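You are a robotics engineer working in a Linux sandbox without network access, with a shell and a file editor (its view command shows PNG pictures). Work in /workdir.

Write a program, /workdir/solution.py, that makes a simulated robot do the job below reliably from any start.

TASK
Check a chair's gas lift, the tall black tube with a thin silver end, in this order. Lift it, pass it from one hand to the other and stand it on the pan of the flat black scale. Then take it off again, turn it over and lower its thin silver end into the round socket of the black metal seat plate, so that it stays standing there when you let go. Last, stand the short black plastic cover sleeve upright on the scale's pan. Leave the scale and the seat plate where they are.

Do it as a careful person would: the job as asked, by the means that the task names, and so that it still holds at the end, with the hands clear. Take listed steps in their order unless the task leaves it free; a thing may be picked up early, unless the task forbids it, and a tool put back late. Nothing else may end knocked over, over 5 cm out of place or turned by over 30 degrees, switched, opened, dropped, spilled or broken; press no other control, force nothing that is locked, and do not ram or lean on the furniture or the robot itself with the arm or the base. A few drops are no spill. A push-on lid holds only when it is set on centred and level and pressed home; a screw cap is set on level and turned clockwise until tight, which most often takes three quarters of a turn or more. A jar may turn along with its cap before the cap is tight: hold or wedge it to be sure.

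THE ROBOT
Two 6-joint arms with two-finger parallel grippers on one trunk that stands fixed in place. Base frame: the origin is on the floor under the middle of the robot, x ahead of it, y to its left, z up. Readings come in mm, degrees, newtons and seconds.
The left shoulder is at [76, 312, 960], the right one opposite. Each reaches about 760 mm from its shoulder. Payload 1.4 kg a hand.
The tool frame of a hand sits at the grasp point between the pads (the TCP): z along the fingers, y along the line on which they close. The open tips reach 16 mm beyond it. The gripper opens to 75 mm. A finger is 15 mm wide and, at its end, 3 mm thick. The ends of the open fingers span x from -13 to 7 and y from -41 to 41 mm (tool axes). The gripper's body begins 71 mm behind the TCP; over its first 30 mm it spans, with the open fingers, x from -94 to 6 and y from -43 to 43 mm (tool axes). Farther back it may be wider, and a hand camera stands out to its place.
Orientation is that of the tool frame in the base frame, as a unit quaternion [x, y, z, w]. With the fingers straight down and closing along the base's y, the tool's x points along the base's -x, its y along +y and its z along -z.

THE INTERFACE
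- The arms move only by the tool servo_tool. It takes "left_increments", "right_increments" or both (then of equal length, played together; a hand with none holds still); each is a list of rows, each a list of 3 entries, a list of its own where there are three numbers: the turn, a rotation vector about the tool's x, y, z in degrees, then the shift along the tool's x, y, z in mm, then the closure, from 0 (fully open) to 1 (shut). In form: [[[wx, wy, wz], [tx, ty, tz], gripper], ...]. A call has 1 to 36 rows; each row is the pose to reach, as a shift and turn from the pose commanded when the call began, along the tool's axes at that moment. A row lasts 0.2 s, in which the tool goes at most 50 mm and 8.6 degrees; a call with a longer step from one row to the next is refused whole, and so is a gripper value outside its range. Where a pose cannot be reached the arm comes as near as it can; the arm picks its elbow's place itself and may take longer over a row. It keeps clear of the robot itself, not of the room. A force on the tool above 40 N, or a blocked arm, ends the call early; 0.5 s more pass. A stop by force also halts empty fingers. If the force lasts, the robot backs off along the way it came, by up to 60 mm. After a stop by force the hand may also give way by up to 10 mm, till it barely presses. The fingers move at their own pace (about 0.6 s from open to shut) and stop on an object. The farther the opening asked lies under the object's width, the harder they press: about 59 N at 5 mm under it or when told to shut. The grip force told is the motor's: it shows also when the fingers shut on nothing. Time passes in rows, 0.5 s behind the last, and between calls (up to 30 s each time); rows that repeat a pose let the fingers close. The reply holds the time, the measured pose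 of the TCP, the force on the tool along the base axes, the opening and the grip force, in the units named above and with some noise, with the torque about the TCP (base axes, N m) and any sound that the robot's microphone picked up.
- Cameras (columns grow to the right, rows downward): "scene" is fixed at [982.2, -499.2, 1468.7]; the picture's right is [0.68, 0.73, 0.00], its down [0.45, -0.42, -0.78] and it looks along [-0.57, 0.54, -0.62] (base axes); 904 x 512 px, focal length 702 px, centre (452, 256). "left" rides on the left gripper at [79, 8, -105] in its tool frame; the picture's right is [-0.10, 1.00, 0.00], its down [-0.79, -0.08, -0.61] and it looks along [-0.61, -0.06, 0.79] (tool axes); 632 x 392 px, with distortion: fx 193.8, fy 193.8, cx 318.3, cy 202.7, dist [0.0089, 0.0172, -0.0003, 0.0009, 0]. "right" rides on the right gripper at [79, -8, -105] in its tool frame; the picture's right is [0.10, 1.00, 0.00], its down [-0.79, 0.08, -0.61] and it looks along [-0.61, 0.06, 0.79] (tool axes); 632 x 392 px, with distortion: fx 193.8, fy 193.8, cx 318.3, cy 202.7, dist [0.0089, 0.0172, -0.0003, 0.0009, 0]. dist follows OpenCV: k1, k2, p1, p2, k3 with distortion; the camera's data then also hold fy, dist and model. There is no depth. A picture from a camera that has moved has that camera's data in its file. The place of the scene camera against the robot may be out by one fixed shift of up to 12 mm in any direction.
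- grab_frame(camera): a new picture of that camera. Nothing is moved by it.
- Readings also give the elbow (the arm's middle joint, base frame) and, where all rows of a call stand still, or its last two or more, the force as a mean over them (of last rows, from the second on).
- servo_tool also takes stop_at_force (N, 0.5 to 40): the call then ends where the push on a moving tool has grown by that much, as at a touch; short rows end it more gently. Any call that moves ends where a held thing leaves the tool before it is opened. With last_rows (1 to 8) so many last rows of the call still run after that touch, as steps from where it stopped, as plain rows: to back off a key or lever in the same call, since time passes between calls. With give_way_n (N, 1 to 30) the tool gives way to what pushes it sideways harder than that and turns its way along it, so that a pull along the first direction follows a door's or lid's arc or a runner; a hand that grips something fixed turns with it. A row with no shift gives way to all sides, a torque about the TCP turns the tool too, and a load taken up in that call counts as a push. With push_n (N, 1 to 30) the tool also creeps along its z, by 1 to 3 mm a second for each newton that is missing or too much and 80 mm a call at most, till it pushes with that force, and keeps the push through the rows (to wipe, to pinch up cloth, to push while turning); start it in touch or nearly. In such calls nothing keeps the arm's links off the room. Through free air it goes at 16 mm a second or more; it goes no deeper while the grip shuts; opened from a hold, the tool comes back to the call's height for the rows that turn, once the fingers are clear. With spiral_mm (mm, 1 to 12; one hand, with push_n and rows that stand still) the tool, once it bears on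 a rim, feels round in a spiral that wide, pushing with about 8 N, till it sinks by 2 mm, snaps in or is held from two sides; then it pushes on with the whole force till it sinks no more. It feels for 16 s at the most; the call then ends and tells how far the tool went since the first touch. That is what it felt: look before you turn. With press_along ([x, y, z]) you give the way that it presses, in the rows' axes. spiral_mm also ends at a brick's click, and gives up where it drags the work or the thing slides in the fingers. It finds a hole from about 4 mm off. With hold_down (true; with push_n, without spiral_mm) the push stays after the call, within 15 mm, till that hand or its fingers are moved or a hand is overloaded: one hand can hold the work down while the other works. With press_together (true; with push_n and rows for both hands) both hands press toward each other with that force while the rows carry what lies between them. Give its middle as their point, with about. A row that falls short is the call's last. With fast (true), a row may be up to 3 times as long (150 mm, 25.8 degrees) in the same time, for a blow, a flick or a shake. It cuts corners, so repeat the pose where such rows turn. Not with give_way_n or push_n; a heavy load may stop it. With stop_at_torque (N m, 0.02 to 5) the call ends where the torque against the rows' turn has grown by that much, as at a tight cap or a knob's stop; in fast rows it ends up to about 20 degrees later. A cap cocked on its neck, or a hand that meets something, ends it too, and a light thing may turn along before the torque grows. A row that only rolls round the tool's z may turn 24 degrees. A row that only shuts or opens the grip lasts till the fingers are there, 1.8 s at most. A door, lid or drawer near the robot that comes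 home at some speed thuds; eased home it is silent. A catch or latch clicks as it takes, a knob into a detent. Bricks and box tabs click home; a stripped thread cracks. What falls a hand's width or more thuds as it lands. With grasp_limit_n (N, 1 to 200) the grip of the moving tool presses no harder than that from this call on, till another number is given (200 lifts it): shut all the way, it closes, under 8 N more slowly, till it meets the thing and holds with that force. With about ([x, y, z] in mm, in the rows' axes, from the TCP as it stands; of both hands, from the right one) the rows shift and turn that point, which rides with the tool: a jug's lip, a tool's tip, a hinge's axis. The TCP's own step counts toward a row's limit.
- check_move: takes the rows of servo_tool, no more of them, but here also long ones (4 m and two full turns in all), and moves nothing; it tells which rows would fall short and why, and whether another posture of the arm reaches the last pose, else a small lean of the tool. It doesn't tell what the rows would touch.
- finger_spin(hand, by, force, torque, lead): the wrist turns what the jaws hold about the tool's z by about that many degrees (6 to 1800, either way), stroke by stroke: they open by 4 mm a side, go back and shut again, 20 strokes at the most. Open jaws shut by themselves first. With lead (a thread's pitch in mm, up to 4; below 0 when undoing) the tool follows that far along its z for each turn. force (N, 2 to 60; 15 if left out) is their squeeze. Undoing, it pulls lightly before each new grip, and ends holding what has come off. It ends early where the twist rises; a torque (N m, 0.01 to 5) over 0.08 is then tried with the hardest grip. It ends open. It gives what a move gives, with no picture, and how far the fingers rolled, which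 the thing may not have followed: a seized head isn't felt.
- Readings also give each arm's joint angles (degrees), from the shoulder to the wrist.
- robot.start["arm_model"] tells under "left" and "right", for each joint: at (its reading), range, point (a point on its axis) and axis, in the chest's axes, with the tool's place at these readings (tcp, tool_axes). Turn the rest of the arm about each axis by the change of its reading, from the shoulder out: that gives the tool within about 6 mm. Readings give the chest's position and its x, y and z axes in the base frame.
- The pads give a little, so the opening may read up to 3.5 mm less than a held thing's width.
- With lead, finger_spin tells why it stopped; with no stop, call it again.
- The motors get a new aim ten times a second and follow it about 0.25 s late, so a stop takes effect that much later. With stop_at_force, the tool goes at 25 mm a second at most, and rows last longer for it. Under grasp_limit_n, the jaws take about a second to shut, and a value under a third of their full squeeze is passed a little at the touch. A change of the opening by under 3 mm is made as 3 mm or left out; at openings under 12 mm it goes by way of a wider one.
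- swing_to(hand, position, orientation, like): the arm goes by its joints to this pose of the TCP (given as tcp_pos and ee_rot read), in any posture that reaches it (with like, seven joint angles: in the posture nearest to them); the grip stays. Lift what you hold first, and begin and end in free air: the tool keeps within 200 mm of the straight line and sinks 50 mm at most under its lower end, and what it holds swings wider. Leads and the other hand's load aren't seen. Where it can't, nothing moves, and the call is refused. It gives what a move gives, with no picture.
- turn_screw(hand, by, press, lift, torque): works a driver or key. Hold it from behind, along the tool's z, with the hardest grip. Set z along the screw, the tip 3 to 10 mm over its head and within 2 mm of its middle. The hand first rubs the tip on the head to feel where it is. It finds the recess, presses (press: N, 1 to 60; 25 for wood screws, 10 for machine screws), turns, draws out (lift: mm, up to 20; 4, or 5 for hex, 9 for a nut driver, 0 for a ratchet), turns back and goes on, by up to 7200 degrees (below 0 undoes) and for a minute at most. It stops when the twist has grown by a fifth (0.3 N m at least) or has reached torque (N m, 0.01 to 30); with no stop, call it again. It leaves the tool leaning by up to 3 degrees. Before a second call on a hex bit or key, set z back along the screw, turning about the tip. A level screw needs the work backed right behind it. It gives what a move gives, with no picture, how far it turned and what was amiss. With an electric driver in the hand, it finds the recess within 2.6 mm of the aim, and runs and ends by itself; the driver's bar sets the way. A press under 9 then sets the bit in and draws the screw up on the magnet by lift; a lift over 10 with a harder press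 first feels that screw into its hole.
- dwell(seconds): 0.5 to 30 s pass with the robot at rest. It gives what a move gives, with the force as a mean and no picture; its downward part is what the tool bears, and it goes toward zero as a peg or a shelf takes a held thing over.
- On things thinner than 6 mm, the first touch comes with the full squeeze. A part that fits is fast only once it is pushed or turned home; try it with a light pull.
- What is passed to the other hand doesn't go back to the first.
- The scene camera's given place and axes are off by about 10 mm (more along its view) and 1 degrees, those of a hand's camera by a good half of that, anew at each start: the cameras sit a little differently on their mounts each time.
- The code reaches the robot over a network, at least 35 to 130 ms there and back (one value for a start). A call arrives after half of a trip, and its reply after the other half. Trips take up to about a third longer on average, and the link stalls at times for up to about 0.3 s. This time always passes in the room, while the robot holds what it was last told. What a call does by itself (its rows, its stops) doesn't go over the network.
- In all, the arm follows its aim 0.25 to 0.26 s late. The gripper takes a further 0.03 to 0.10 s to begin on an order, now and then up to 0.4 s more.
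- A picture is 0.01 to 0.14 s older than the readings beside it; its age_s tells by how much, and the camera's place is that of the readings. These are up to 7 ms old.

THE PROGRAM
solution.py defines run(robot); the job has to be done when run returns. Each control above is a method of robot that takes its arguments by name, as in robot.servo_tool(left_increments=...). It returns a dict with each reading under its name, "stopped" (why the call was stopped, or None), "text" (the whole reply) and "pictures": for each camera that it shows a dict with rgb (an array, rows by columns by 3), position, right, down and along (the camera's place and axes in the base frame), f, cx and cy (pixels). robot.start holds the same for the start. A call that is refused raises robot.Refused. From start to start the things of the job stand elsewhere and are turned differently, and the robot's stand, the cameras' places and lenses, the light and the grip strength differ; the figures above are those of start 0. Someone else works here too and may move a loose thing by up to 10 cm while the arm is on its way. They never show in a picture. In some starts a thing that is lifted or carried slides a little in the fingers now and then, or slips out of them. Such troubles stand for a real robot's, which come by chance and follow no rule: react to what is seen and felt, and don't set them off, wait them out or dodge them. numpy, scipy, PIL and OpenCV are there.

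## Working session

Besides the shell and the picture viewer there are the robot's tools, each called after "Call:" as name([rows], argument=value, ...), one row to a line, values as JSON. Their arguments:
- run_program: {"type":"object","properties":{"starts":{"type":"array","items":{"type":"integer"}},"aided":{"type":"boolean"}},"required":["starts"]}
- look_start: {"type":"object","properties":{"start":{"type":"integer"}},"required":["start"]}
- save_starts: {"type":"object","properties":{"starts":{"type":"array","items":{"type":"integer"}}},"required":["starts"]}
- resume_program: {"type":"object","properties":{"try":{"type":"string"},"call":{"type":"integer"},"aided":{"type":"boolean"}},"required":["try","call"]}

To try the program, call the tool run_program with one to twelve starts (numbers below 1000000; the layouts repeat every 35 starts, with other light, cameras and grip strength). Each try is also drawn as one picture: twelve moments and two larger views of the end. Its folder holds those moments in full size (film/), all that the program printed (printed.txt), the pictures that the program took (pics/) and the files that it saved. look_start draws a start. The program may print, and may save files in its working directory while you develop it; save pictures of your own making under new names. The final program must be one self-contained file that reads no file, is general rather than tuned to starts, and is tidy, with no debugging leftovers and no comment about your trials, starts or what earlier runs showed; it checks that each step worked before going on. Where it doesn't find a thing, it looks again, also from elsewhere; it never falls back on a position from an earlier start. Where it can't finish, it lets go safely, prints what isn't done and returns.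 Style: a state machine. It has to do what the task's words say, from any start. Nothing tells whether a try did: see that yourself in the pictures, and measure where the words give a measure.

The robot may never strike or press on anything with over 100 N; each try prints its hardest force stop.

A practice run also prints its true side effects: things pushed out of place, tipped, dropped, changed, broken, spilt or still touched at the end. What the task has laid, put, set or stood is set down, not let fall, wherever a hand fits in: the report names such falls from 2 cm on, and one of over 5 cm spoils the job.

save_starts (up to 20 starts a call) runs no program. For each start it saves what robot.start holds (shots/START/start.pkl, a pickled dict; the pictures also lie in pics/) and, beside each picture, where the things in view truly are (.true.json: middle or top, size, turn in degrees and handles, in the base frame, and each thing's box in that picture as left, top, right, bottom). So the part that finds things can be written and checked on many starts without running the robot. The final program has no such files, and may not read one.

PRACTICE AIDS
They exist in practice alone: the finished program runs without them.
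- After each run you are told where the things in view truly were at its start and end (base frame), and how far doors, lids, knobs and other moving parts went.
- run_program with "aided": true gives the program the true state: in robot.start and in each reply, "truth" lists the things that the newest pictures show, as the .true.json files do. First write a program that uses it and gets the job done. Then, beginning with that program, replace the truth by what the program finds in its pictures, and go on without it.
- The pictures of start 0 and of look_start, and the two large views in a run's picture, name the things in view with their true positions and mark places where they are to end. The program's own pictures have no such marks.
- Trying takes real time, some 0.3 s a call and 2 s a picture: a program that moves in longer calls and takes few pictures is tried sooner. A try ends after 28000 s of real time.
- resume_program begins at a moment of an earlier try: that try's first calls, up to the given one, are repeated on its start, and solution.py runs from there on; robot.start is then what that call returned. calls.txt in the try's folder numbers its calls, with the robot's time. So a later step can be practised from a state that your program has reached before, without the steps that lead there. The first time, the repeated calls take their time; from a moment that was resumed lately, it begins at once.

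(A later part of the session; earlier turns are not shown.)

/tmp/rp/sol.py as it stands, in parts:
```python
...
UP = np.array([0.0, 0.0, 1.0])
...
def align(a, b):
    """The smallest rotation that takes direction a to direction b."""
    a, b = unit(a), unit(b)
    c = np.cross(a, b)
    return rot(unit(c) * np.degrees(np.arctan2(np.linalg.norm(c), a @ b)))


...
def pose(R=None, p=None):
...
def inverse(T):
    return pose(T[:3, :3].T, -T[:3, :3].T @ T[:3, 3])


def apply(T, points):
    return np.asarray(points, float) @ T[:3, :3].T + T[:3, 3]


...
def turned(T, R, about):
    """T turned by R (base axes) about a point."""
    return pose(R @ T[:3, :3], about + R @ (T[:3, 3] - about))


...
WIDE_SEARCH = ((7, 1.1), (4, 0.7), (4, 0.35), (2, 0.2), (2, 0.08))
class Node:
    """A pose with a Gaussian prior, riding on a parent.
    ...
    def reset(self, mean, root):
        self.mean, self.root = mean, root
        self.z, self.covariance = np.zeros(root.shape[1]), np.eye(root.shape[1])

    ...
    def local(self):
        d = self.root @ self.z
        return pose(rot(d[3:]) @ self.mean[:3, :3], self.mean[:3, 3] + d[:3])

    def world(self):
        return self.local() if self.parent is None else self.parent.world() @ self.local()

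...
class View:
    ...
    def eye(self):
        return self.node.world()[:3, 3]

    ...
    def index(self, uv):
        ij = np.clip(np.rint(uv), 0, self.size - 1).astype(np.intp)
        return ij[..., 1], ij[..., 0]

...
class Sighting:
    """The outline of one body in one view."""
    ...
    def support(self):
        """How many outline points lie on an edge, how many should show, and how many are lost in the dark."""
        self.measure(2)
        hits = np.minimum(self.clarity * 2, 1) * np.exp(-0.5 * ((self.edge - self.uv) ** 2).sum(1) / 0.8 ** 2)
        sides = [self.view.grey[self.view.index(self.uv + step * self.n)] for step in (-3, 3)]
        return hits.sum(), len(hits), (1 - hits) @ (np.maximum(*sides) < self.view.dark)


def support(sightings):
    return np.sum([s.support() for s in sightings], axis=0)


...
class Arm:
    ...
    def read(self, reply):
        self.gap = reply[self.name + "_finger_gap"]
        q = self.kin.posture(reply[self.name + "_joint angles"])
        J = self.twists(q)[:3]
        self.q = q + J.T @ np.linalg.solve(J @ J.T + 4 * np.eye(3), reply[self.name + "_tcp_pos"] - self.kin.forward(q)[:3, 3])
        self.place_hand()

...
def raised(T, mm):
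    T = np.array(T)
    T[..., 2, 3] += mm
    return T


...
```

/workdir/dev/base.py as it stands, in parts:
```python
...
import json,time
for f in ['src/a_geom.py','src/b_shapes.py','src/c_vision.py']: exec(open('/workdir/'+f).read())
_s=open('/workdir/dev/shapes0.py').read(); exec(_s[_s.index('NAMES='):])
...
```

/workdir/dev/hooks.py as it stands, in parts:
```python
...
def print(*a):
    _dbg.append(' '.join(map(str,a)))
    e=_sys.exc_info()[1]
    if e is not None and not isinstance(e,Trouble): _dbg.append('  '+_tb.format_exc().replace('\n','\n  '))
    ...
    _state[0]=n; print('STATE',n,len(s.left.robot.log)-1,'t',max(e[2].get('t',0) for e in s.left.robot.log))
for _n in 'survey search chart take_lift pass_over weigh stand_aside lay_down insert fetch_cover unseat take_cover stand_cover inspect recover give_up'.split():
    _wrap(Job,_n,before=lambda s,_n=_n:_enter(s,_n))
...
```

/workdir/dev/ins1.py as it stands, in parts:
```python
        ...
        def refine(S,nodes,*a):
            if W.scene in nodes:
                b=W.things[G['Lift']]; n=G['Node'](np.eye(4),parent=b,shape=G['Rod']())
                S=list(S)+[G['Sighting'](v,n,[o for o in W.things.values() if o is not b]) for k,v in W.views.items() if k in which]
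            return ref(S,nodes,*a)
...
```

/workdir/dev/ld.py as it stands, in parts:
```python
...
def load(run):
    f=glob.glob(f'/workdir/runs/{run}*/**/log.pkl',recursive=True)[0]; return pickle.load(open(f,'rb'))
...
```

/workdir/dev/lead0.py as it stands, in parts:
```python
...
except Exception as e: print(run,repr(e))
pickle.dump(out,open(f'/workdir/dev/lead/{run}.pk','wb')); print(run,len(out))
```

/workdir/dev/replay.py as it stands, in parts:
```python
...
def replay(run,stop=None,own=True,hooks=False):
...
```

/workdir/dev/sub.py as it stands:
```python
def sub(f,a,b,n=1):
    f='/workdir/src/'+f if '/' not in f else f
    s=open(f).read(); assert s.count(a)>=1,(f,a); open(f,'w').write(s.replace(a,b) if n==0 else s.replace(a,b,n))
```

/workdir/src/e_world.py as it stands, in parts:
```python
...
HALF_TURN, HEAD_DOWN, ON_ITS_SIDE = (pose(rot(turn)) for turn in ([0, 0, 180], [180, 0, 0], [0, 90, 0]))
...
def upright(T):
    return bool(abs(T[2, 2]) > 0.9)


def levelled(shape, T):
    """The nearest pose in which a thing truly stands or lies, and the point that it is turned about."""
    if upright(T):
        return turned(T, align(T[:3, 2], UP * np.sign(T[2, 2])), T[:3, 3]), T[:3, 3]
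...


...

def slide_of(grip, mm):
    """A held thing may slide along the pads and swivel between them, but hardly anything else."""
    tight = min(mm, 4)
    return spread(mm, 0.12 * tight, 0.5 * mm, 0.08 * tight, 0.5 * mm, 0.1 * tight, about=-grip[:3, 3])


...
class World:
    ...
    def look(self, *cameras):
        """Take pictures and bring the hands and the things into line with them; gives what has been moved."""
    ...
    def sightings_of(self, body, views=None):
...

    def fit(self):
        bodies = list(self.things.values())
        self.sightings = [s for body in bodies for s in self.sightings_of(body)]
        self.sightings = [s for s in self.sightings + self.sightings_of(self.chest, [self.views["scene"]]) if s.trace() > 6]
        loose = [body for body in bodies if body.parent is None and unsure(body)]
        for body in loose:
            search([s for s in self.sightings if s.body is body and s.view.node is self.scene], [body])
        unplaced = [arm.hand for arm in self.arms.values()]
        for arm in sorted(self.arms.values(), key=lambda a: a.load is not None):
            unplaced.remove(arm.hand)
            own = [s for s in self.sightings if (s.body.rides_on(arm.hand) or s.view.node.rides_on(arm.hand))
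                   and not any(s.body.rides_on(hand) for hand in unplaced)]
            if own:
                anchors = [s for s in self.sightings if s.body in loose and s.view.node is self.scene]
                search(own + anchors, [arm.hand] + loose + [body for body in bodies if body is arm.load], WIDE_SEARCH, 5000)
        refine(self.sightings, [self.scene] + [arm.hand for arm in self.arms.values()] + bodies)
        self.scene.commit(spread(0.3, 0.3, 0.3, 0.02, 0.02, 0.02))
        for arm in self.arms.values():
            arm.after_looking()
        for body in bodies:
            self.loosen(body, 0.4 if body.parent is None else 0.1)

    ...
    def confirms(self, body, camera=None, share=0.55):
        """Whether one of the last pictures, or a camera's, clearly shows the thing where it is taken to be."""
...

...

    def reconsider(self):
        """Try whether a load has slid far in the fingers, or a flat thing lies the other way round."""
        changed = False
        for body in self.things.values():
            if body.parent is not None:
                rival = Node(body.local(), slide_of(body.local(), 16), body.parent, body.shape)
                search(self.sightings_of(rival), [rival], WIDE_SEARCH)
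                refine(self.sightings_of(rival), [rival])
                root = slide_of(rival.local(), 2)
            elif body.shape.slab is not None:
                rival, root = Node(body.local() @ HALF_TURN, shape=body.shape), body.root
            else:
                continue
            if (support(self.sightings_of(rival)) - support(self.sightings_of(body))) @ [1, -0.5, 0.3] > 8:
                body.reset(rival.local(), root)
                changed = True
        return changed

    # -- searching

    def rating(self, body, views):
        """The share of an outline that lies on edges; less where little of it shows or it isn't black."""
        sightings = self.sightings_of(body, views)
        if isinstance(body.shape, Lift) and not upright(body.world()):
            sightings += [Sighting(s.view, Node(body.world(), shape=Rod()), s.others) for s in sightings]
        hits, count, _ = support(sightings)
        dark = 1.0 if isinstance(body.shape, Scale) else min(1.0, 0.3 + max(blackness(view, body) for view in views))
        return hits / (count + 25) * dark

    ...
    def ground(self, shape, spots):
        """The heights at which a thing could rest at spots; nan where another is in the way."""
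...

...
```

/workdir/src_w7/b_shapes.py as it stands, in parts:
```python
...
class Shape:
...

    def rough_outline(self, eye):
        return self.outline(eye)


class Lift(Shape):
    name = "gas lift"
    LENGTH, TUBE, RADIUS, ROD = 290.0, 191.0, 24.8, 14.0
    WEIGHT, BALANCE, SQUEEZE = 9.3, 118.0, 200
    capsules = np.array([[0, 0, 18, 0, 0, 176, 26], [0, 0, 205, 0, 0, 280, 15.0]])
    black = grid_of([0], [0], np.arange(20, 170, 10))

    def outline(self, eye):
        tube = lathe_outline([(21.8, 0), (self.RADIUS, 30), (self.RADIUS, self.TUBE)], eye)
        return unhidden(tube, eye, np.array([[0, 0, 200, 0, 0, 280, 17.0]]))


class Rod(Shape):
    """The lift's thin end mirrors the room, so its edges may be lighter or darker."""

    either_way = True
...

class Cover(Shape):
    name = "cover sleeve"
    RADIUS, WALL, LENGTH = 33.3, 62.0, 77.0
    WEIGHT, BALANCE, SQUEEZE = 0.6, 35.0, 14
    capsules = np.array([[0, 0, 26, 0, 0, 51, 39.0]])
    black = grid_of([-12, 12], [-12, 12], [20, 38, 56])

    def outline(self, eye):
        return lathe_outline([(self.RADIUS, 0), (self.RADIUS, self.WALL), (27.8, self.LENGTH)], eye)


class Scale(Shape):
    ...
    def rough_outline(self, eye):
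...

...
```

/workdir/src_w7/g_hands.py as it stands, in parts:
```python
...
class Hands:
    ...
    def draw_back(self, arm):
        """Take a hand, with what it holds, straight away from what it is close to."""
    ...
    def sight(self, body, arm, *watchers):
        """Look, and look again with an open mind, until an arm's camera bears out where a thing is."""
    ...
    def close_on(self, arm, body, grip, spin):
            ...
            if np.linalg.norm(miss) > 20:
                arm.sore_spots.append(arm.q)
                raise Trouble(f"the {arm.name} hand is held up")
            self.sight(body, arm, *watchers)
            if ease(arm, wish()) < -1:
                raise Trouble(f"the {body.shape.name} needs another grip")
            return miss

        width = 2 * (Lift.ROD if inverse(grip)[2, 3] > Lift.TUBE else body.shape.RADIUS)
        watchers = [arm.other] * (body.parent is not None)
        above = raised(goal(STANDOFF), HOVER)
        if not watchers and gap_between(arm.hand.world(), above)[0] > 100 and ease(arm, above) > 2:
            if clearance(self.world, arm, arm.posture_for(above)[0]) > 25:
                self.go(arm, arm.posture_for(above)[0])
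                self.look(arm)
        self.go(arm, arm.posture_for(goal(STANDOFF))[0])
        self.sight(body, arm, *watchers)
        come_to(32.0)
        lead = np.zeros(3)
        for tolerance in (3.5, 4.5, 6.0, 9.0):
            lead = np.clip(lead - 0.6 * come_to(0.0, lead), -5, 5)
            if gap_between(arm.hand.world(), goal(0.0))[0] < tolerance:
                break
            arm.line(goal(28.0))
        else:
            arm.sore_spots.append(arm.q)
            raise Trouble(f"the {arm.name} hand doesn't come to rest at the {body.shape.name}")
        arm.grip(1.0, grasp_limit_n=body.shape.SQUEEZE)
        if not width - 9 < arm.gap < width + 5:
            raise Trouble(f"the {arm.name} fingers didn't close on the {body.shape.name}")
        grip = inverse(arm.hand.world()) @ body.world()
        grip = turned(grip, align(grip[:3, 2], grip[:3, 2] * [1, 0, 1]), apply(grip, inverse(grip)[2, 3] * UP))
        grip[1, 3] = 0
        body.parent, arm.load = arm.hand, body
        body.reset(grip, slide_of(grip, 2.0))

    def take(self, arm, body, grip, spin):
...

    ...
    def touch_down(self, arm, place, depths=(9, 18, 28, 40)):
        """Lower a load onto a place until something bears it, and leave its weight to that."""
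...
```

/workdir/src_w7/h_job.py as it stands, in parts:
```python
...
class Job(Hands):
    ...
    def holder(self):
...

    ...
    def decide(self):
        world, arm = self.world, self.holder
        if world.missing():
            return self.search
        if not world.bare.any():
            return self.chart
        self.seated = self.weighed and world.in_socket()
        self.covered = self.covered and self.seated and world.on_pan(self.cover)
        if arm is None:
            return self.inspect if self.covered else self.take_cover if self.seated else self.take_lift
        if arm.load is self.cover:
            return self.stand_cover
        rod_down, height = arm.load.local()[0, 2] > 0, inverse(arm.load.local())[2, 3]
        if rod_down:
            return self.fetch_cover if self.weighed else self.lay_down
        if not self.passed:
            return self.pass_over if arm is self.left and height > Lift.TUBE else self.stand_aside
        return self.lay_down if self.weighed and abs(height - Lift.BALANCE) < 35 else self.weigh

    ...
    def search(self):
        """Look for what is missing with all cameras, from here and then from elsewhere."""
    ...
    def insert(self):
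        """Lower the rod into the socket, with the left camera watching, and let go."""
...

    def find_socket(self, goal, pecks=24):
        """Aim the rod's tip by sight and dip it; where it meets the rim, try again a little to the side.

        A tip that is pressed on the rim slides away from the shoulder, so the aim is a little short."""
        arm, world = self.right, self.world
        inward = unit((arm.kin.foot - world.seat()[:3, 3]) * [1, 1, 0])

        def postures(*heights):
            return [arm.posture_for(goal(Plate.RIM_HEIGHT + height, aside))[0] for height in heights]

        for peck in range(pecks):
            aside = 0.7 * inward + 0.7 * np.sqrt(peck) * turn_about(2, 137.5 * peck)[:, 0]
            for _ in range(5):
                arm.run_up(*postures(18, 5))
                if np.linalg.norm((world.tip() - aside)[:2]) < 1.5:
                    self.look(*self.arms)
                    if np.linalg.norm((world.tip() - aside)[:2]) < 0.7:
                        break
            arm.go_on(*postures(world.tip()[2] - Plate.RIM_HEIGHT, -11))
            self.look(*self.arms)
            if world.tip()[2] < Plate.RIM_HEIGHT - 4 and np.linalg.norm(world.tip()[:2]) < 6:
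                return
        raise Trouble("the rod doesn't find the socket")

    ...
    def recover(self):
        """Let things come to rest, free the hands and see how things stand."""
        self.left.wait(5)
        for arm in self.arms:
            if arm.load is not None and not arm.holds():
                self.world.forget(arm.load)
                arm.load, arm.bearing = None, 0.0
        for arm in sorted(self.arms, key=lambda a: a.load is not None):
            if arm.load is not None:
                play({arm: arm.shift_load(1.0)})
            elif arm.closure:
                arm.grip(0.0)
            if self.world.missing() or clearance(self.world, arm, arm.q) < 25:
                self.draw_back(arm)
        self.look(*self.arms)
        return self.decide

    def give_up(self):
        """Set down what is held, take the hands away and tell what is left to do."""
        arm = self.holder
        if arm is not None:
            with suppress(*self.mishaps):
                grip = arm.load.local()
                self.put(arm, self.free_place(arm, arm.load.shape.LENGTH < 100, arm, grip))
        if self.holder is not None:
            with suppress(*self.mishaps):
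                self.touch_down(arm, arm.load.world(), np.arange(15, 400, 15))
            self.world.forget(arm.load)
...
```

```bash
cd /workdir; cat > /tmp/e2.py <<'EOF'
import sys; sys.path.insert(0,'/workdir/dev')
from sub import sub
# widths
sub('b_shapes.py','''    def rough_outline(self, eye):
        return self.outline(eye)


class Lift(Shape):
''','''    def rough_outline(self, eye):
        return self.outline(eye)


class Round(Shape):
    """A thing that the hands move; its BALANCE point lies on its axis."""

    RADIUS = 0.0

    def radius_at(self, height):
        return self.RADIUS

    def fills(self, gap, height):
        """Whether fingers that are shut on the thing at some height would stand so far apart."""
        return -9 < gap - 2 * self.radius_at(height) < 5


class Lift(Round):
''')
sub('b_shapes.py','''    def outline(self, eye):
        tube = lathe''','''    def radius_at(self, height):
        return self.ROD if height > self.TUBE else self.RADIUS

    def outline(self, eye):
        tube = lathe''')
sub('b_shapes.py','class Cover(Shape):','class Cover(Round):')
sub('b_shapes.py','"""A thing that the hands move; its BALANCE point lies on its axis."""','"""A thing that is turned about its z axis, and that the hands take."""')
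sub('g_hands.py','''        width = 2 * (Lift.ROD if inverse(grip)[2, 3] > Lift.TUBE else body.shape.RADIUS)
''','')
sub('g_hands.py','''        if not width - 9 < arm.gap < width + 5:''','''        if not body.shape.fills(arm.gap, height_of(grip)):''')
sub('g_hands.py','apply(grip, inverse(grip)[2, 3] * UP))','apply(grip, height_of(grip) * UP))')
sub('h_job.py','inverse(arm.load.local())[2, 3]','height_of(arm.load.local())')
sub('e_world.py','''def slide_of(grip, mm):''','''def height_of(grip):
    """How far up its axis a thing is held."""
    return inverse(grip)[2, 3]


def slide_of(grip, mm):''')
# rod sightings
sub('e_world.py','''    def fit(self):
        bodies = list(self.things.values())
        self.sightings = [s for body in bodies for s in self.sightings_of(body)]
''','''    def with_rod(self, body, views=None):
        """The sightings of a thing; of a lift that doesn't stand on its foot, those of the rod too."""
        sightings = self.sightings_of(body, views)
        if isinstance(body.shape, Lift) and body.world()[2, 2] < 0.9:
            sightings += [Sighting(s.view, Node(np.eye(4), parent=body, shape=Rod()), s.others) for s in sightings]
        return sightings

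    def fit(self):
        bodies = list(self.things.values())
        self.sightings = [s for body in bodies for s in self.with_rod(body)]
''')
sub('e_world.py','''        sightings = self.sightings_of(body, views)
        if isinstance(body.shape, Lift) and not upright(body.world()):
            sightings += [Sighting(s.view, Node(body.world(), shape=Rod()), s.others) for s in sightings]
        hits, count, _ = support(sightings)
''','''        hits, count, _ = support(self.with_rod(body, views))
''')
s=open('/workdir/src/e_world.py').read()
a=s.index('    def reconsider(self):'); b=s.index('    # -- searching')
s=s[:a]+'''    def other_grips(self, arm):
        """The ways in which a load may have slid in the fingers, each fitted to the pictures.

        Where the pictures or the opening speak against its grip, it may be held anywhere along its length."""
        body, grip = arm.load, arm.load.local()
        seeds, rivals = [grip], []
        if not (self.confirms(body, share=0.4) and body.shape.fills(arm.gap, height_of(grip))):
            plumb = arm.hand.world()[2, :3] * [1, 0, 1] * np.sign(body.world()[2, 2])
            hanging = turned(grip, align(grip[:3, 2], plumb), np.zeros(3))
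            heights = [h for h in np.arange(10, body.shape.LENGTH, 22) if body.shape.fills(arm.gap, h)]
            seeds += [T @ pose(None, (height_of(T) - h) * UP) for T in (grip, hanging) for h in heights]
        for seed in seeds:
            rivals.append(Node(seed, slide_of(seed, 16), arm.hand, body.shape))
            search(self.sightings_of(rivals[-1]), rivals[-1:], WIDE_SEARCH)
            refine(self.sightings_of(rivals[-1]), rivals[-1:])
        return rivals

    def reconsider(self):
        """Try whether a load has slid far in the fingers, or a flat thing lies the other way round."""
        def merit(body):
            return support(self.sightings_of(body)) @ [1, -0.5, 0.3]

        contests = [(arm.load, self.other_grips(arm)) for arm in self.arms.values() if arm.load is not None]
        contests += [(body, [Node(body.local() @ HALF_TURN, shape=body.shape)])
                     for body in self.things.values() if body.shape.slab is not None]
        changed = False
        for body, rivals in contests:
            rival = max(rivals, key=merit)
            if merit(rival) > merit(body) + 8:
                body.reset(rival.local(), body.root if body.parent is None else slide_of(rival.local(), 2))
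                changed = True
        return changed

'''+s[b:]
open('/workdir/src/e_world.py','w').write(s)
# put / set_down
sub('g_hands.py','''        self.look(arm)
        self.touch_down(arm, place)
''','''        self.look(arm)
        return self.set_down(arm, place)

    def set_down(self, arm, place):
        """The end of putting, from just over the place."""
        body = arm.load
        self.touch_down(arm, place)
''')
sub('h_job.py','''                self.draw_back(arm)
        self.look(*self.arms)
        return self.decide
''','''                self.draw_back(arm)
        self.look(*self.arms)
        return self.decide if self.holder is None else self.check_load

    def check_load(self):
        """See how a load is held; one that stayed standing while the fingers slid up it is let go there."""
        arm, body = self.holder, self.holder.load
        self.sight(body, *(arm, arm.other))
        T, foot = levelled(body.shape, body.world())
        rise = foot[2] - self.world.ground(body.shape, foot[None])[0]
        if body.world()[2, 2] > 0.98 and rise < 12:
            self.set_down(arm, raised(T, -rise))
        return self.decide
''')
sub('h_job.py','self.sight(body, *(arm, arm.other))','self.sight(body, arm, arm.other)')
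sub('h_job.py','pecks=24','pecks=32')
sub('h_job.py','0.7 * np.sqrt(peck)','0.8 * np.sqrt(peck)')
sub('/workdir/dev/hooks.py','inspect recover give_up','inspect recover check_load give_up')
EOF
python3 /tmp/e2.py; sh dev/mk.sh; grep -n "s.body" src/e_world.py
```

```text
53:    return np.abs(body.root).max() > 3
111:        return np.concatenate([NO_CAPSULES] + [moved_capsules(body.world(), body.shape.capsules)
207:            search([s for s in self.sightings if s.body is body and s.view.node is self.scene], [body])
211:            own = [s for s in self.sightings if (s.body.rides_on(arm.hand) or s.view.node.rides_on(arm.hand))
212:                   and not any(s.body.rides_on(hand) for hand in unplaced)]
214:                anchors = [s for s in self.sightings if s.body in loose and s.view.node is self.scene]
252:        if not (self.confirms(body, share=0.4) and body.shape.fills(arm.gap, height_of(grip))):
```

```bash
cd /workdir; cat > /tmp/e3.py <<'EOF'
import sys; sys.path.insert(0,'/workdir/dev')
from sub import sub
sub('h_job.py','''        self.sight(body, arm, arm.other)
        T, foot = levelled(body.shape, body.world())
        rise = foot[2] - self.world.ground(body.shape, foot[None])[0]
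        if body.world()[2, 2] > 0.98 and rise < 12:
''','''        self.look(*self.arms)
        T, foot = levelled(body.shape, body.world())
        rise = foot[2] - self.world.ground(body.shape, foot[None])[0]
        if self.world.confirms(body) and body.world()[2, 2] > 0.98 and rise < 12:
''')
EOF
python3 /tmp/e3.py; sh dev/mk.sh; cd dev; cat > t20.py <<'EOF'
from replay import *
import builtins
J,G,loc=replay('024_start59',86,own=False,hooks=True)
print('\n'.join(l[:200] for l in G['_dbg'][-12:]))
EOF
python3 t20.py
```

```text
replay: End('end at 86')
  hold right -0.2 [-2.0 0.0 128.0] dip 18
  L71 sr se:98/- sc:97/- ga:93/80 co:99/91 | [461.3 -0.3 878.0] t0.0 err [0.3 -0.3 0.0] 0 0.4s
  72 line r [-0.2 -1.1 0.2][0.4 -0.1 -0.2]
  L74 sr se:99/- sc:96/96 ga:90/77 co:99/91 | [461.3 -0.3 878.0] t0.0 err [0.3 -0.3 0.0] 0 0.4s
  75 line r [1.0 0.2 2.3][0.3 -0.1 -0.2]
  L77 sr se:99/- sc:96/- ga:90/78 co:99/89 | [461.4 -0.4 878.0] t0.0 err [0.4 -0.4 0.0] 0 0.4s
  78 grip r 1.0 49.2
Trouble in take_lift: stopped in row 6 (right hand): the held thing left the tool; the commanded pose is now the measured one
STATE recover 80 t 141.1
  reconsidered
  L85 slr se:99/-/- sc:96/-/- ga:91/-/- co:99/-/- | [459.9 -4.3 881.5] t0.5 err [2.9 -3.3 2.5] 1 s268 dip-1 dep32 1.5s
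STATE check_load 85 t 145.5
```

Call:
run_program(starts=[58,59,37,38,41,50,52,62,64,65,66,67], aided=true)

```text
start 58: the program ran to its end; ended at 709 s after 352 calls; force stops 0; side effects: none; picture: runs/026_start58/film.png
truly, at the start (base frame, mm): gas lift middle [484.0, 108.0, 860.0], turned 88.0 degrees; parts scale pan top [508.0, -31.0, 733.0], turned -90.0 degrees; gas lift socket top [596.0, -268.0, 746.0], turned 148.0 degrees; gas lift cover middle [758.0, -1.0, 746.0], turned -70.0 degrees; height lever middle [442.0, -172.0, 746.0], turned to -0.0 degrees (shut 0.0, open 6.0); parts scale tare button middle [404.0, -86.0, 734.0], slid to -0.0 (shut 0.0, open 2.0); parts scale middle [490.0, -31.0, 724.0], turned -90.0 degrees; tilt tension knob middle [544.0, -350.0, 764.0], turned to 0.0 degrees (shut 0.0, open 720.0); seat plate middle [572.0, -306.0, 746.0], turned 148.0 degrees
truly, at the end (base frame, mm): gas lift middle [594.0, -267.0, 891.0], turned -51.0 degrees; gas lift socket top [594.0, -267.0, 746.0], turned 148.0 degrees; gas lift cover middle [508.0, -25.0, 764.0], turned -73.0 degrees
truly, parts that move: height lever turns from 0 (shut) to 6 (open) degrees: -0 at the start, -0 to -0 on the way, -0 at the end; parts scale tare button slides from 0 (shut) to 2 (open) mm: -0 at the start, -0 to -0 on the way, -0 at the end; tilt tension knob turns from 0 (shut) to 720 (open) degrees: 0 at the start, 0 to 0 on the way, 0 at the end; inner sleeve of the cover slides from 0 (shut) to 46 (open) mm: -0 at the start, -0 to -0 on the way, -0 at the end; middle sleeve of the cover slides from 0 (shut) to 46 (open) mm: -0 at the start, -0 to -0 on the way, -0 at the end; top drawer slides from 0 (shut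) to 380 (open) mm: 0 at the start, 0 to 0 on the way, 0 at the end; driver bit turns from 0 (shut) to 360 (open) degrees: -0 at the start, -0 to -0 on the way, -0 at the end; pack release turns from 0 (shut) to 12 (open) degrees: -0 at the start, -0 to -0 on the way, -0 at the end
Trouble in take_cover: the cover sleeve has been moved
OK

start 59: the program ran to its end; ended at 431 s after 223 calls; force stops 0; side effects: none; picture: runs/026_start59/film.png
truly, at the start (base frame, mm): gas lift middle [526.0, 244.0, 860.0], turned 79.0 degrees; parts scale pan top [458.0, -4.0, 733.0], turned -90.0 degrees; gas lift socket top [516.0, -362.0, 746.0], turned -7.0 degrees; gas lift cover middle [674.0, -26.0, 746.0], turned -18.0 degrees; parts scale tare button middle [354.0, -59.0, 734.0], slid to -0.0 (shut 0.0, open 2.0); parts scale middle [440.0, -4.0, 724.0], turned -90.0 degrees; tilt tension knob middle [527.0, -265.0, 764.0], turned to 0.0 degrees (shut 0.0, open 720.0); seat plate middle [521.0, -317.0, 746.0], turned -7.0 degrees; inner sleeve of the cover middle [674.0, -26.0, 762.0], slid to -0.0 (shut 0.0, open 46.0); middle sleeve of the cover middle [674.0, -26.0, 754.0], slid to -0.0 (shut 0.0, open 46.0)
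truly, at the end (base frame, mm): gas lift middle [516.0, -362.0, 892.0], turned -36.0 degrees; gas lift socket top [516.0, -362.0, 746.0], turned -7.0 degrees; gas lift cover middle [465.0, -11.0, 764.0], turned -33.0 degrees
truly, parts that move: parts scale tare button slides from 0 (shut) to 2 (open) mm: -0 at the start, -0 to -0 on the way, -0 at the end; tilt tension knob turns from 0 (shut) to 720 (open) degrees: 0 at the start, 0 to 0 on the way, 0 at the end; inner sleeve of the cover slides from 0 (shut) to 46 (open) mm: -0 at the start, -0 to -0 on the way, -0 at the end; middle sleeve of the cover slides from 0 (shut) to 46 (open) mm: -0 at the start, -0 to -0 on the way, -0 at the end; height lever turns from 0 (shut) to 6 (open) degrees: -0 at the start, -0 to -0 on the way, -0 at the end; top drawer slides from 0 (shut) to 380 (open) mm: 0 at the start, 0 to 0 on the way, 0 at the end; driver bit turns from 0 (shut) to 360 (open) degrees: -0 at the start, -0 to -0 on the way, -0 at the end; pack release turns from 0 (shut) to 12 (open) degrees: -0 at the start, -0 to -0 on the way, -0 at the end
Trouble in take_lift: stopped in row 6 (left hand): the held thing left the tool; the commanded pose is now th
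Trouble in take_cover: the cover sleeve has been moved
OK

start 37: the program ran to its end; ended at 429 s after 210 calls; force stops 0; side effects: none; picture: runs/026_start37/film.png
truly, at the start (base frame, mm): gas lift middle [355.0, 187.0, 860.0], turned -117.0 degrees; parts scale pan top [458.0, 11.0, 733.0], turned -90.0 degrees; gas lift socket top [478.0, -268.0, 746.0], turned 102.0 degrees; gas lift cover middle [759.0, -28.0, 746.0], turned 87.0 degrees; parts scale tare button middle [354.0, -44.0, 734.0], slid to -0.0 (shut 0.0, open 2.0); tilt tension knob middle [383.0, -289.0, 764.0], turned to 0.0 degrees (shut 0.0, open 720.0); height lever middle [439.0, -91.0, 746.0], turned to -0.0 degrees (shut 0.0, open 6.0); seat plate middle [434.0, -278.0, 746.0], turned 102.0 degrees; parts scale middle [440.0, 11.0, 724.0], turned -90.0 degrees
truly, at the end (base frame, mm): gas lift middle [478.0, -268.0, 891.0], turned -166.0 degrees; gas lift socket top [478.0, -268.0, 746.0], turned 102.0 degrees; gas lift cover middle [474.0, 16.0, 764.0], turned 98.0 degrees; tilt tension knob middle [383.0, -289.0, 764.0], turned to 0.0 degrees (shut 0.0, open 720.0)
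truly, parts that move: parts scale tare button slides from 0 (shut) to 2 (open) mm: -0 at the start, -0 to -0 on the way, -0 at the end; tilt tension knob turns from 0 (shut) to 720 (open) degrees: 0 at the start, 0 to 0 on the way, 0 at the end; height lever turns from 0 (shut) to 6 (open) degrees: -0 at the start, -0 to -0 on the way, -0 at the end; inner sleeve of the cover slides from 0 (shut) to 46 (open) mm: -0 at the start, -0 to -0 on the way, -0 at the end; middle sleeve of the cover slides from 0 (shut) to 46 (open) mm: -0 at the start, -0 to -0 on the way, -0 at the end; driver bit turns from 0 (shut) to 360 (open) degrees: -0 at the start, -0 to -0 on the way, -0 at the end; direction slide slides from 0 (shut) to 12 (open) mm: 0 at the start, 0 to 0 on the way, 0 at the end; driver trigger slides from 0 (shut) to 7 (open) mm: -0 at the start, -0 to -0 on the way, -0 at the end
OK

start 38: the program ran to its end; ended at 423 s after 221 calls; force stops 0; side effects: none; picture: runs/026_start38/film.png
truly, at the start (base frame, mm): gas lift middle [360.0, 245.0, 860.0], turned -178.0 degrees; parts scale pan top [414.0, 90.0, 733.0], turned -90.0 degrees; gas lift socket top [397.0, -220.0, 746.0], turned -32.0 degrees; gas lift cover middle [610.0, 151.0, 746.0], turned -88.0 degrees; parts scale middle [396.0, 90.0, 724.0], turned -90.0 degrees; parts scale tare button middle [310.0, 35.0, 734.0], slid to -0.0 (shut 0.0, open 2.0); tilt tension knob middle [449.0, -138.0, 764.0], turned to 0.0 degrees (shut 0.0, open 720.0); seat plate middle [421.0, -182.0, 746.0], turned -32.0 degrees; inner sleeve of the cover middle [610.0, 151.0, 762.0], slid to -0.0 (shut 0.0, open 46.0); middle sleeve of the cover middle [610.0, 151.0, 754.0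], slid to -0.0 (shut 0.0, open 46.0)
truly, at the end (base frame, mm): gas lift middle [397.0, -220.0, 892.0], turned -63.0 degrees; gas lift socket top [397.0, -220.0, 746.0], turned -32.0 degrees; gas lift cover middle [422.0, 84.0, 764.0], turned -103.0 degrees
truly, parts that move: parts scale tare button slides from 0 (shut) to 2 (open) mm: -0 at the start, -0 to -0 on the way, -0 at the end; tilt tension knob turns from 0 (shut) to 720 (open) degrees: 0 at the start, 0 to 0 on the way, 0 at the end; inner sleeve of the cover slides from 0 (shut) to 46 (open) mm: -0 at the start, -0 to -0 on the way, -0 at the end; middle sleeve of the cover slides from 0 (shut) to 46 (open) mm: -0 at the start, -0 to -0 on the way, -0 at the end; height lever turns from 0 (shut) to 6 (open) degrees: -0 at the start, -0 to -0 on the way, -0 at the end; pack release turns from 0 (shut) to 12 (open) degrees: -0 at the start, -0 to -0 on the way, -0 at the end
Trouble in take_lift: stopped in row 8 (right hand): the held thing left the tool; the commanded pose is now t
OK

start 41: the program ran to its end; ended at 291 s after 187 calls; force stops 0; side effects: none; picture: runs/026_start41/film.png
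truly, at the start (base frame, mm): gas lift middle [443.0, 257.0, 860.0], turned 24.0 degrees; parts scale pan top [493.0, 40.0, 733.0], turned -90.0 degrees; gas lift socket top [431.0, -276.0, 746.0], turned -80.0 degrees; gas lift cover middle [761.0, 47.0, 746.0], turned 56.0 degrees; parts scale tare button middle [389.0, -15.0, 734.0], slid to -0.0 (shut 0.0, open 2.0); parts scale middle [475.0, 40.0, 724.0], turned -90.0 degrees; seat plate middle [475.0, -268.0, 746.0], turned -80.0 degrees; tilt tension knob middle [526.0, -259.0, 764.0], turned to 0.0 degrees (shut 0.0, open 720.0)
truly, at the end (base frame, mm): gas lift middle [724.0, -586.0, 740.0], turned -14.0 degrees; parts scale pan top [493.0, 40.0, 733.0], turned -90.0 degrees; gas lift socket top [431.0, -276.0, 746.0], turned -80.0 degrees; gas lift cover middle [761.0, 47.0, 746.0], turned 56.0 degrees; height lever middle [464.0, -454.0, 746.0], turned to -0.0 degrees (shut 0.0, open 6.0)
truly, parts that move: parts scale tare button slides from 0 (shut) to 2 (open) mm: -0 at the start, -0 to -0 on the way, -0 at the end; tilt tension knob turns from 0 (shut) to 720 (open) degrees: 0 at the start, 0 to 0 on the way, 0 at the end; height lever turns from 0 (shut) to 6 (open) degrees: -0 at the start, -0 to -0 on the way, -0 at the end; inner sleeve of the cover slides from 0 (shut) to 46 (open) mm: -0 at the start, -0 to -0 on the way, -0 at the end; middle sleeve of the cover slides from 0 (shut) to 46 (open) mm: -0 at the start, -0 to -0 on the way, -0 at the end; driver bit turns from 0 (shut) to 360 (open) degrees: -0 at the start, -0 to -0 on the way, 0 at the end; pack release turns from 0 (shut) to 12 (open) degrees: -0 at the start, -0 to -0 on the way, -0 at the end; direction slide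 slides from 0 (shut) to 12 (open) mm: 0 at the start, 0 to 0 on the way, 0 at the end
s the gas lift
Trouble in take_lift: no hand reaches the gas lift
Trouble in take_lift: no hand reaches the gas lift
Trouble in take_lift: no hand reaches the gas lift
Trouble in take_lift: no hand reaches the gas lift
Trouble in take_lift: no hand reaches the gas lift
Trouble in take_lift: no hand reaches the gas lift
Trouble in take_lift: no hand reaches the gas lift
Trouble in take_lift: no hand reaches the gas lift
Trouble in take_lift: no hand reaches the gas lift
Trouble in take_lift: no hand reaches the gas lift
Not done: standing it in the socket; standing the cover sleeve on the scale

start 50: the program ran to its end; ended at 397 s after 196 calls; force stops 0; side effects: none; picture: runs/026_start50/film.png
truly, at the start (base frame, mm): gas lift middle [330.0, 20.0, 860.0], turned -78.0 degrees; parts scale pan top [522.0, -16.0, 733.0], turned -45.0 degrees; gas lift socket top [774.0, -255.0, 746.0], turned 37.0 degrees; gas lift cover middle [705.0, 258.0, 746.0], turned 5.0 degrees; parts scale tare button middle [487.0, -128.0, 734.0], slid to -0.0 (shut 0.0, open 2.0); parts scale middle [509.0, -28.0, 724.0], turned -45.0 degrees; short screw middle [442.0, 462.0, 790.0], turned -60.0 degrees; short screw middle [554.0, 418.0, 790.0], turned -60.0 degrees
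truly, at the end (base frame, mm): gas lift middle [774.0, -255.0, 891.0], turned 123.0 degrees; gas lift socket top [774.0, -255.0, 746.0], turned 37.0 degrees; gas lift cover middle [525.0, -21.0, 764.0], turned -28.0 degrees; long screw middle [277.0, 567.0, 786.0], turned -60.0 degrees; short screw middle [442.0, 462.0, 790.0], turned -60.0 degrees; long screw middle [371.0, 633.0, 800.0], turned 145.0 degrees
truly, parts that move: parts scale tare button slides from 0 (shut) to 2 (open) mm: -0 at the start, -0 to -0 on the way, -0 at the end; tilt tension knob turns from 0 (shut) to 720 (open) degrees: 0 at the start, 0 to 0 on the way, 0 at the end; inner sleeve of the cover slides from 0 (shut) to 46 (open) mm: -0 at the start, -0 to -0 on the way, -0 at the end; middle sleeve of the cover slides from 0 (shut) to 46 (open) mm: -0 at the start, -0 to -0 on the way, -0 at the end; height lever turns from 0 (shut) to 6 (open) degrees: -0 at the start, -0 to -0 on the way, -0 at the end; driver bit turns from 0 (shut) to 360 (open) degrees: -0 at the start, -0 to -0 on the way, -0 at the end; driver trigger slides from 0 (shut) to 7 (open) mm: -0 at the start, -0 to -0 on the way, -0 at the end; pack release turns from 0 (shut) to 12 (open) degrees: -0 at the start, -0 to -0 on the way, -0 at the end
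OK

start 52: the program ran to its end; ended at 358 s after 182 calls; force stops 0; side effects: none; picture: runs/026_start52/film.png
truly, at the start (base frame, mm): gas lift middle [489.0, 236.0, 860.0], turned -167.0 degrees; parts scale pan top [500.0, -10.0, 733.0], turned -90.0 degrees; gas lift socket top [386.0, -279.0, 746.0], turned -76.0 degrees; gas lift cover middle [729.0, -3.0, 746.0], turned 130.0 degrees; parts scale tare button middle [396.0, -65.0, 734.0], slid to -0.0 (shut 0.0, open 2.0); tilt tension knob middle [480.0, -256.0, 764.0], turned to 0.0 degrees (shut 0.0, open 720.0); seat plate middle [430.0, -268.0, 746.0], turned -76.0 degrees; parts scale middle [482.0, -10.0, 724.0], turned -90.0 degrees
truly, at the end (base frame, mm): gas lift middle [387.0, -278.0, 891.0], turned -73.0 degrees; gas lift socket top [387.0, -278.0, 746.0], turned -76.0 degrees; gas lift cover middle [508.0, -16.0, 764.0], turned 125.0 degrees; height lever middle [429.0, -454.0, 746.0], turned to -0.0 degrees (shut 0.0, open 6.0)
truly, parts that move: parts scale tare button slides from 0 (shut) to 2 (open) mm: -0 at the start, -0 to -0 on the way, -0 at the end; tilt tension knob turns from 0 (shut) to 720 (open) degrees: 0 at the start, 0 to 0 on the way, 0 at the end; height lever turns from 0 (shut) to 6 (open) degrees: -0 at the start, -0 to -0 on the way, -0 at the end; inner sleeve of the cover slides from 0 (shut) to 46 (open) mm: -0 at the start, -0 to -0 on the way, -0 at the end; middle sleeve of the cover slides from 0 (shut) to 46 (open) mm: -0 at the start, -0 to -0 on the way, -0 at the end; driver bit turns from 0 (shut) to 360 (open) degrees: -0 at the start, -0 to -0 on the way, -0 at the end; top drawer slides from 0 (shut) to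 380 (open) mm: 0 at the start, 0 to 0 on the way, 0 at the end; pack release turns from 0 (shut) to 12 (open) degrees: -0 at the start, -0 to -0 on the way, -0 at the end
OK

start 62: the program ran to its end; ended at 392 s after 207 calls; force stops 0; side effects: none; picture: runs/026_start62/film.png
truly, at the start (base frame, mm): gas lift middle [482.0, 298.0, 860.0], turned -26.0 degrees; parts scale pan top [421.0, 40.0, 733.0], turned -90.0 degrees; gas lift socket top [466.0, -278.0, 746.0], turned 84.0 degrees; gas lift cover middle [586.0, -2.0, 746.0], turned 146.0 degrees; tilt tension knob middle [369.0, -267.0, 764.0], turned to 0.0 degrees (shut 0.0, open 720.0); parts scale tare button middle [317.0, -15.0, 734.0], slid to -0.0 (shut 0.0, open 2.0); height lever middle [486.0, -98.0, 746.0], turned to -0.0 degrees (shut 0.0, open 6.0); seat plate middle [421.0, -273.0, 746.0], turned 84.0 degrees; parts scale middle [403.0, 40.0, 724.0], turned -90.0 degrees; inner sleeve of the cover middle [586.0, -2.0, 762.0], slid to -0.0 (shut 0.0, open 46.0); middle sleeve of the cover middle [586.0, -2.0, 754.0], slid to -0.0 (shut 0.0, open 46.0)
truly, at the end (base frame, mm): gas lift middle [466.0, -278.0, 892.0], turned 142.0 degrees; gas lift socket top [466.0, -278.0, 746.0], turned 84.0 degrees; gas lift cover middle [427.0, 34.0, 764.0], turned 139.0 degrees; tilt tension knob middle [369.0, -267.0, 764.0], turned to 0.0 degrees (shut 0.0, open 720.0); seat plate middle [421.0, -273.0, 746.0], turned 84.0 degrees
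truly, parts that move: tilt tension knob turns from 0 (shut) to 720 (open) degrees: 0 at the start, 0 to 0 on the way, 0 at the end; parts scale tare button slides from 0 (shut) to 2 (open) mm: -0 at the start, -0 to -0 on the way, -0 at the end; height lever turns from 0 (shut) to 6 (open) degrees: -0 at the start, -0 to -0 on the way, -0 at the end; inner sleeve of the cover slides from 0 (shut) to 46 (open) mm: -0 at the start, -0 to -0 on the way, -0 at the end; middle sleeve of the cover slides from 0 (shut) to 46 (open) mm: -0 at the start, -0 to -0 on the way, -0 at the end; top drawer slides from 0 (shut) to 380 (open) mm: 0 at the start, 0 to 0 on the way, 0 at the end; pack release turns from 0 (shut) to 12 (open) degrees: -0 at the start, -0 to -0 on the way, -0 at the end; driver bit turns from 0 (shut) to 360 (open) degrees: -0 at the start, -0 to -0 on the way, -0 at the end
Trouble in take_lift: stopped in row 8 (left hand): the held thing left the tool; the commanded pose is now th
OK

start 64: the program ran to its end; ended at 398 s after 197 calls; force stops 0; side effects: none; picture: runs/026_start64/film.png
truly, at the start (base frame, mm): gas lift middle [458.0, 134.0, 860.0], turned 161.0 degrees; parts scale pan top [458.0, -27.0, 733.0], turned -90.0 degrees; gas lift socket top [427.0, -251.0, 746.0], turned -154.0 degrees; gas lift cover middle [658.0, -124.0, 746.0], turned 174.0 degrees; parts scale tare button middle [354.0, -82.0, 734.0], slid to -0.0 (shut 0.0, open 2.0); height lever middle [265.0, -331.0, 746.0], turned to -0.0 degrees (shut 0.0, open 6.0); parts scale middle [440.0, -27.0, 724.0], turned -90.0 degrees; seat plate middle [447.0, -291.0, 746.0], turned -154.0 degrees; tilt tension knob middle [470.0, -338.0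, 764.0], turned to 0.0 degrees (shut 0.0, open 720.0); inner sleeve of the cover middle [658.0, -124.0, 762.0], slid to -0.0 (shut 0.0, open 46.0); middle sleeve of the cover middle [658.0, -124.0, 754.0], slid to -0.0 (shut 0.0, open 46.0)
truly, at the end (base frame, mm): gas lift middle [427.0, -251.0, 890.0], turned -73.0 degrees; gas lift socket top [427.0, -251.0, 746.0], turned -154.0 degrees; gas lift cover middle [432.0, -21.0, 764.0], turned -149.0 degrees; height lever middle [264.0, -331.0, 746.0], turned to -0.0 degrees (shut 0.0, open 6.0); tilt tension knob middle [470.0, -338.0, 764.0], turned to 0.0 degrees (shut 0.0, open 720.0)
truly, parts that move: parts scale tare button slides from 0 (shut) to 2 (open) mm: -0 at the start, -0 to -0 on the way, -0 at the end; height lever turns from 0 (shut) to 6 (open) degrees: -0 at the start, -0 to -0 on the way, -0 at the end; tilt tension knob turns from 0 (shut) to 720 (open) degrees: 0 at the start, 0 to 0 on the way, 0 at the end; inner sleeve of the cover slides from 0 (shut) to 46 (open) mm: -0 at the start, -0 to -0 on the way, -0 at the end; middle sleeve of the cover slides from 0 (shut) to 46 (open) mm: -0 at the start, -0 to -0 on the way, -0 at the end; driver bit turns from 0 (shut) to 360 (open) degrees: -0 at the start, -0 to -0 on the way, -0 at the end; direction slide slides from 0 (shut) to 12 (open) mm: 0 at the start, 0 to 0 on the way, 0 at the end; top drawer slides from 0 (shut) to 380 (open) mm: 0 at the start, 0 to 0 on the way, 0 at the end
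OK

start 65: the program ran to its end; ended at 359 s after 177 calls; force stops 0; side effects: none; picture: runs/026_start65/film.png
truly, at the start (base frame, mm): gas lift middle [431.0, 210.0, 860.0], turned 171.0 degrees; parts scale pan top [457.0, 40.0, 733.0], turned -90.0 degrees; gas lift socket top [536.0, -247.0, 746.0], turned 61.0 degrees; gas lift cover middle [741.0, 50.0, 746.0], turned 52.0 degrees; parts scale tare button middle [353.0, -15.0, 734.0], slid to -0.0 (shut 0.0, open 2.0); tilt tension knob middle [452.0, -199.0, 764.0], turned to 0.0 degrees (shut 0.0, open 720.0); parts scale middle [439.0, 40.0, 724.0], turned -90.0 degrees; seat plate middle [497.0, -225.0, 746.0], turned 61.0 degrees; height lever middle [625.0, -89.0, 746.0], turned to -0.0 degrees (shut 0.0, open 6.0)
truly, at the end (base frame, mm): gas lift middle [536.0, -247.0, 892.0], turned -91.0 degrees; parts scale pan top [457.0, 40.0, 733.0], turned -90.0 degrees; gas lift socket top [536.0, -247.0, 746.0], turned 61.0 degrees; gas lift cover middle [466.0, 34.0, 764.0], turned 37.0 degrees
truly, parts that move: parts scale tare button slides from 0 (shut) to 2 (open) mm: -0 at the start, -0 to -0 on the way, -0 at the end; tilt tension knob turns from 0 (shut) to 720 (open) degrees: 0 at the start, 0 to 0 on the way, 0 at the end; height lever turns from 0 (shut) to 6 (open) degrees: -0 at the start, -0 to -0 on the way, -0 at the end; inner sleeve of the cover slides from 0 (shut) to 46 (open) mm: -0 at the start, -0 to -0 on the way, -0 at the end; middle sleeve of the cover slides from 0 (shut) to 46 (open) mm: -0 at the start, -0 to -0 on the way, -0 at the end; top drawer slides from 0 (shut) to 380 (open) mm: 0 at the start, 0 to 0 on the way, 0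 at the end; middle drawer slides from 0 (shut) to 380 (open) mm: 0 at the start, 0 to 0 on the way, 0 at the end; pack release turns from 0 (shut) to 12 (open) degrees: -0 at the start, -0 to -0 on the way, -0 at the end
OK

start 66: the program ran to its end; ended at 347 s after 181 calls; force stops 0; side effects: none; picture: runs/026_start66/film.png
truly, at the start (base frame, mm): gas lift middle [428.0, 143.0, 860.0], turned -81.0 degrees; parts scale pan top [458.0, -15.0, 733.0], turned -90.0 degrees; gas lift socket top [474.0, -318.0, 746.0], turned 74.0 degrees; gas lift cover middle [641.0, 33.0, 746.0], turned -25.0 degrees; parts scale tare button middle [354.0, -70.0, 734.0], slid to -0.0 (shut 0.0, open 2.0); tilt tension knob middle [381.0, -292.0, 764.0], turned to 0.0 degrees (shut 0.0, open 720.0); parts scale middle [440.0, -15.0, 724.0], turned -90.0 degrees; height lever middle [523.0, -144.0, 746.0], turned to -0.0 degrees (shut 0.0, open 6.0); seat plate middle [431.0, -306.0, 746.0], turned 74.0 degrees
truly, at the end (base frame, mm): gas lift middle [475.0, -318.0, 891.0], turned 137.0 degrees; gas lift socket top [475.0, -318.0, 746.0], turned 74.0 degrees; gas lift cover middle [462.0, -19.0, 764.0], turned -37.0 degrees; tilt tension knob middle [382.0, -292.0, 764.0], turned to 0.0 degrees (shut 0.0, open 720.0)
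truly, parts that move: parts scale tare button slides from 0 (shut) to 2 (open) mm: -0 at the start, -0 to -0 on the way, -0 at the end; tilt tension knob turns from 0 (shut) to 720 (open) degrees: 0 at the start, 0 to 0 on the way, 0 at the end; height lever turns from 0 (shut) to 6 (open) degrees: -0 at the start, -0 to -0 on the way, -0 at the end; inner sleeve of the cover slides from 0 (shut) to 46 (open) mm: -0 at the start, -0 to -0 on the way, -0 at the end; middle sleeve of the cover slides from 0 (shut) to 46 (open) mm: -0 at the start, -0 to -0 on the way, -0 at the end; top drawer slides from 0 (shut) to 380 (open) mm: 0 at the start, 0 to 0 on the way, 0 at the end; pack release turns from 0 (shut) to 12 (open) degrees: -0 at the start, -0 to -0 on the way, -0 at the end; driver bit turns from 0 (shut) to 360 (open) degrees: -0 at the start, -0 to -0 on the way, -0 at the end
OK

start 67: the program ran to its end; ended at 348 s after 184 calls; force stops 0; side effects: none; picture: runs/026_start67/film.png
truly, at the start (base frame, mm): gas lift middle [502.0, 158.0, 860.0], turned -146.0 degrees; parts scale pan top [458.0, -56.0, 733.0], turned -90.0 degrees; gas lift socket top [413.0, -341.0, 746.0], turned -128.0 degrees; gas lift cover middle [608.0, -72.0, 746.0], turned -83.0 degrees; parts scale tare button middle [354.0, -111.0, 734.0], slid to -0.0 (shut 0.0, open 2.0); parts scale middle [440.0, -56.0, 724.0], turned -90.0 degrees; seat plate middle [448.0, -369.0, 746.0], turned -128.0 degrees; tilt tension knob middle [489.0, -401.0, 764.0], turned to 0.0 degrees (shut 0.0, open 720.0); inner sleeve of the cover middle [608.0, -72.0, 762.0], slid to -0.0 (shut 0.0, open 46.0); middle sleeve of the cover middle [608.0, -72.0,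 754.0], slid to -0.0 (shut 0.0, open 46.0); height lever middle [300.0, -484.0, 746.0], turned to -0.0 degrees (shut 0.0, open 6.0)
truly, at the end (base frame, mm): gas lift middle [412.0, -342.0, 891.0], turned 169.0 degrees; parts scale pan top [458.0, -56.0, 733.0], turned -90.0 degrees; gas lift socket top [412.0, -341.0, 746.0], turned -128.0 degrees; gas lift cover middle [463.0, -52.0, 764.0], turned -74.0 degrees; height lever middle [301.0, -484.0, 746.0], turned to -0.0 degrees (shut 0.0, open 6.0); tilt tension knob middle [489.0, -401.0, 764.0], turned to 0.0 degrees (shut 0.0, open 720.0); seat plate middle [448.0, -369.0, 746.0], turned -128.0 degrees
truly, parts that move: parts scale tare button slides from 0 (shut) to 2 (open) mm: -0 at the start, -0 to -0 on the way, -0 at the end; tilt tension knob turns from 0 (shut) to 720 (open) degrees: 0 at the start, 0 to 0 on the way, 0 at the end; inner sleeve of the cover slides from 0 (shut) to 46 (open) mm: -0 at the start, -0 to -0 on the way, -0 at the end; middle sleeve of the cover slides from 0 (shut) to 46 (open) mm: -0 at the start, -0 to -0 on the way, -0 at the end; height lever turns from 0 (shut) to 6 (open) degrees: -0 at the start, -0 to -0 on the way, -0 at the end; top drawer slides from 0 (shut) to 380 (open) mm: 0 at the start, 0 to 0 on the way, 0 at the end; pack release turns from 0 (shut) to 12 (open) degrees: -0 at the start, -0 to -0 on the way, -0 at the end; driver bit turns from 0 (shut) to 360 (open) degrees: -0 at the start, -0 to -0 on the way, -0 at the end
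OK
```

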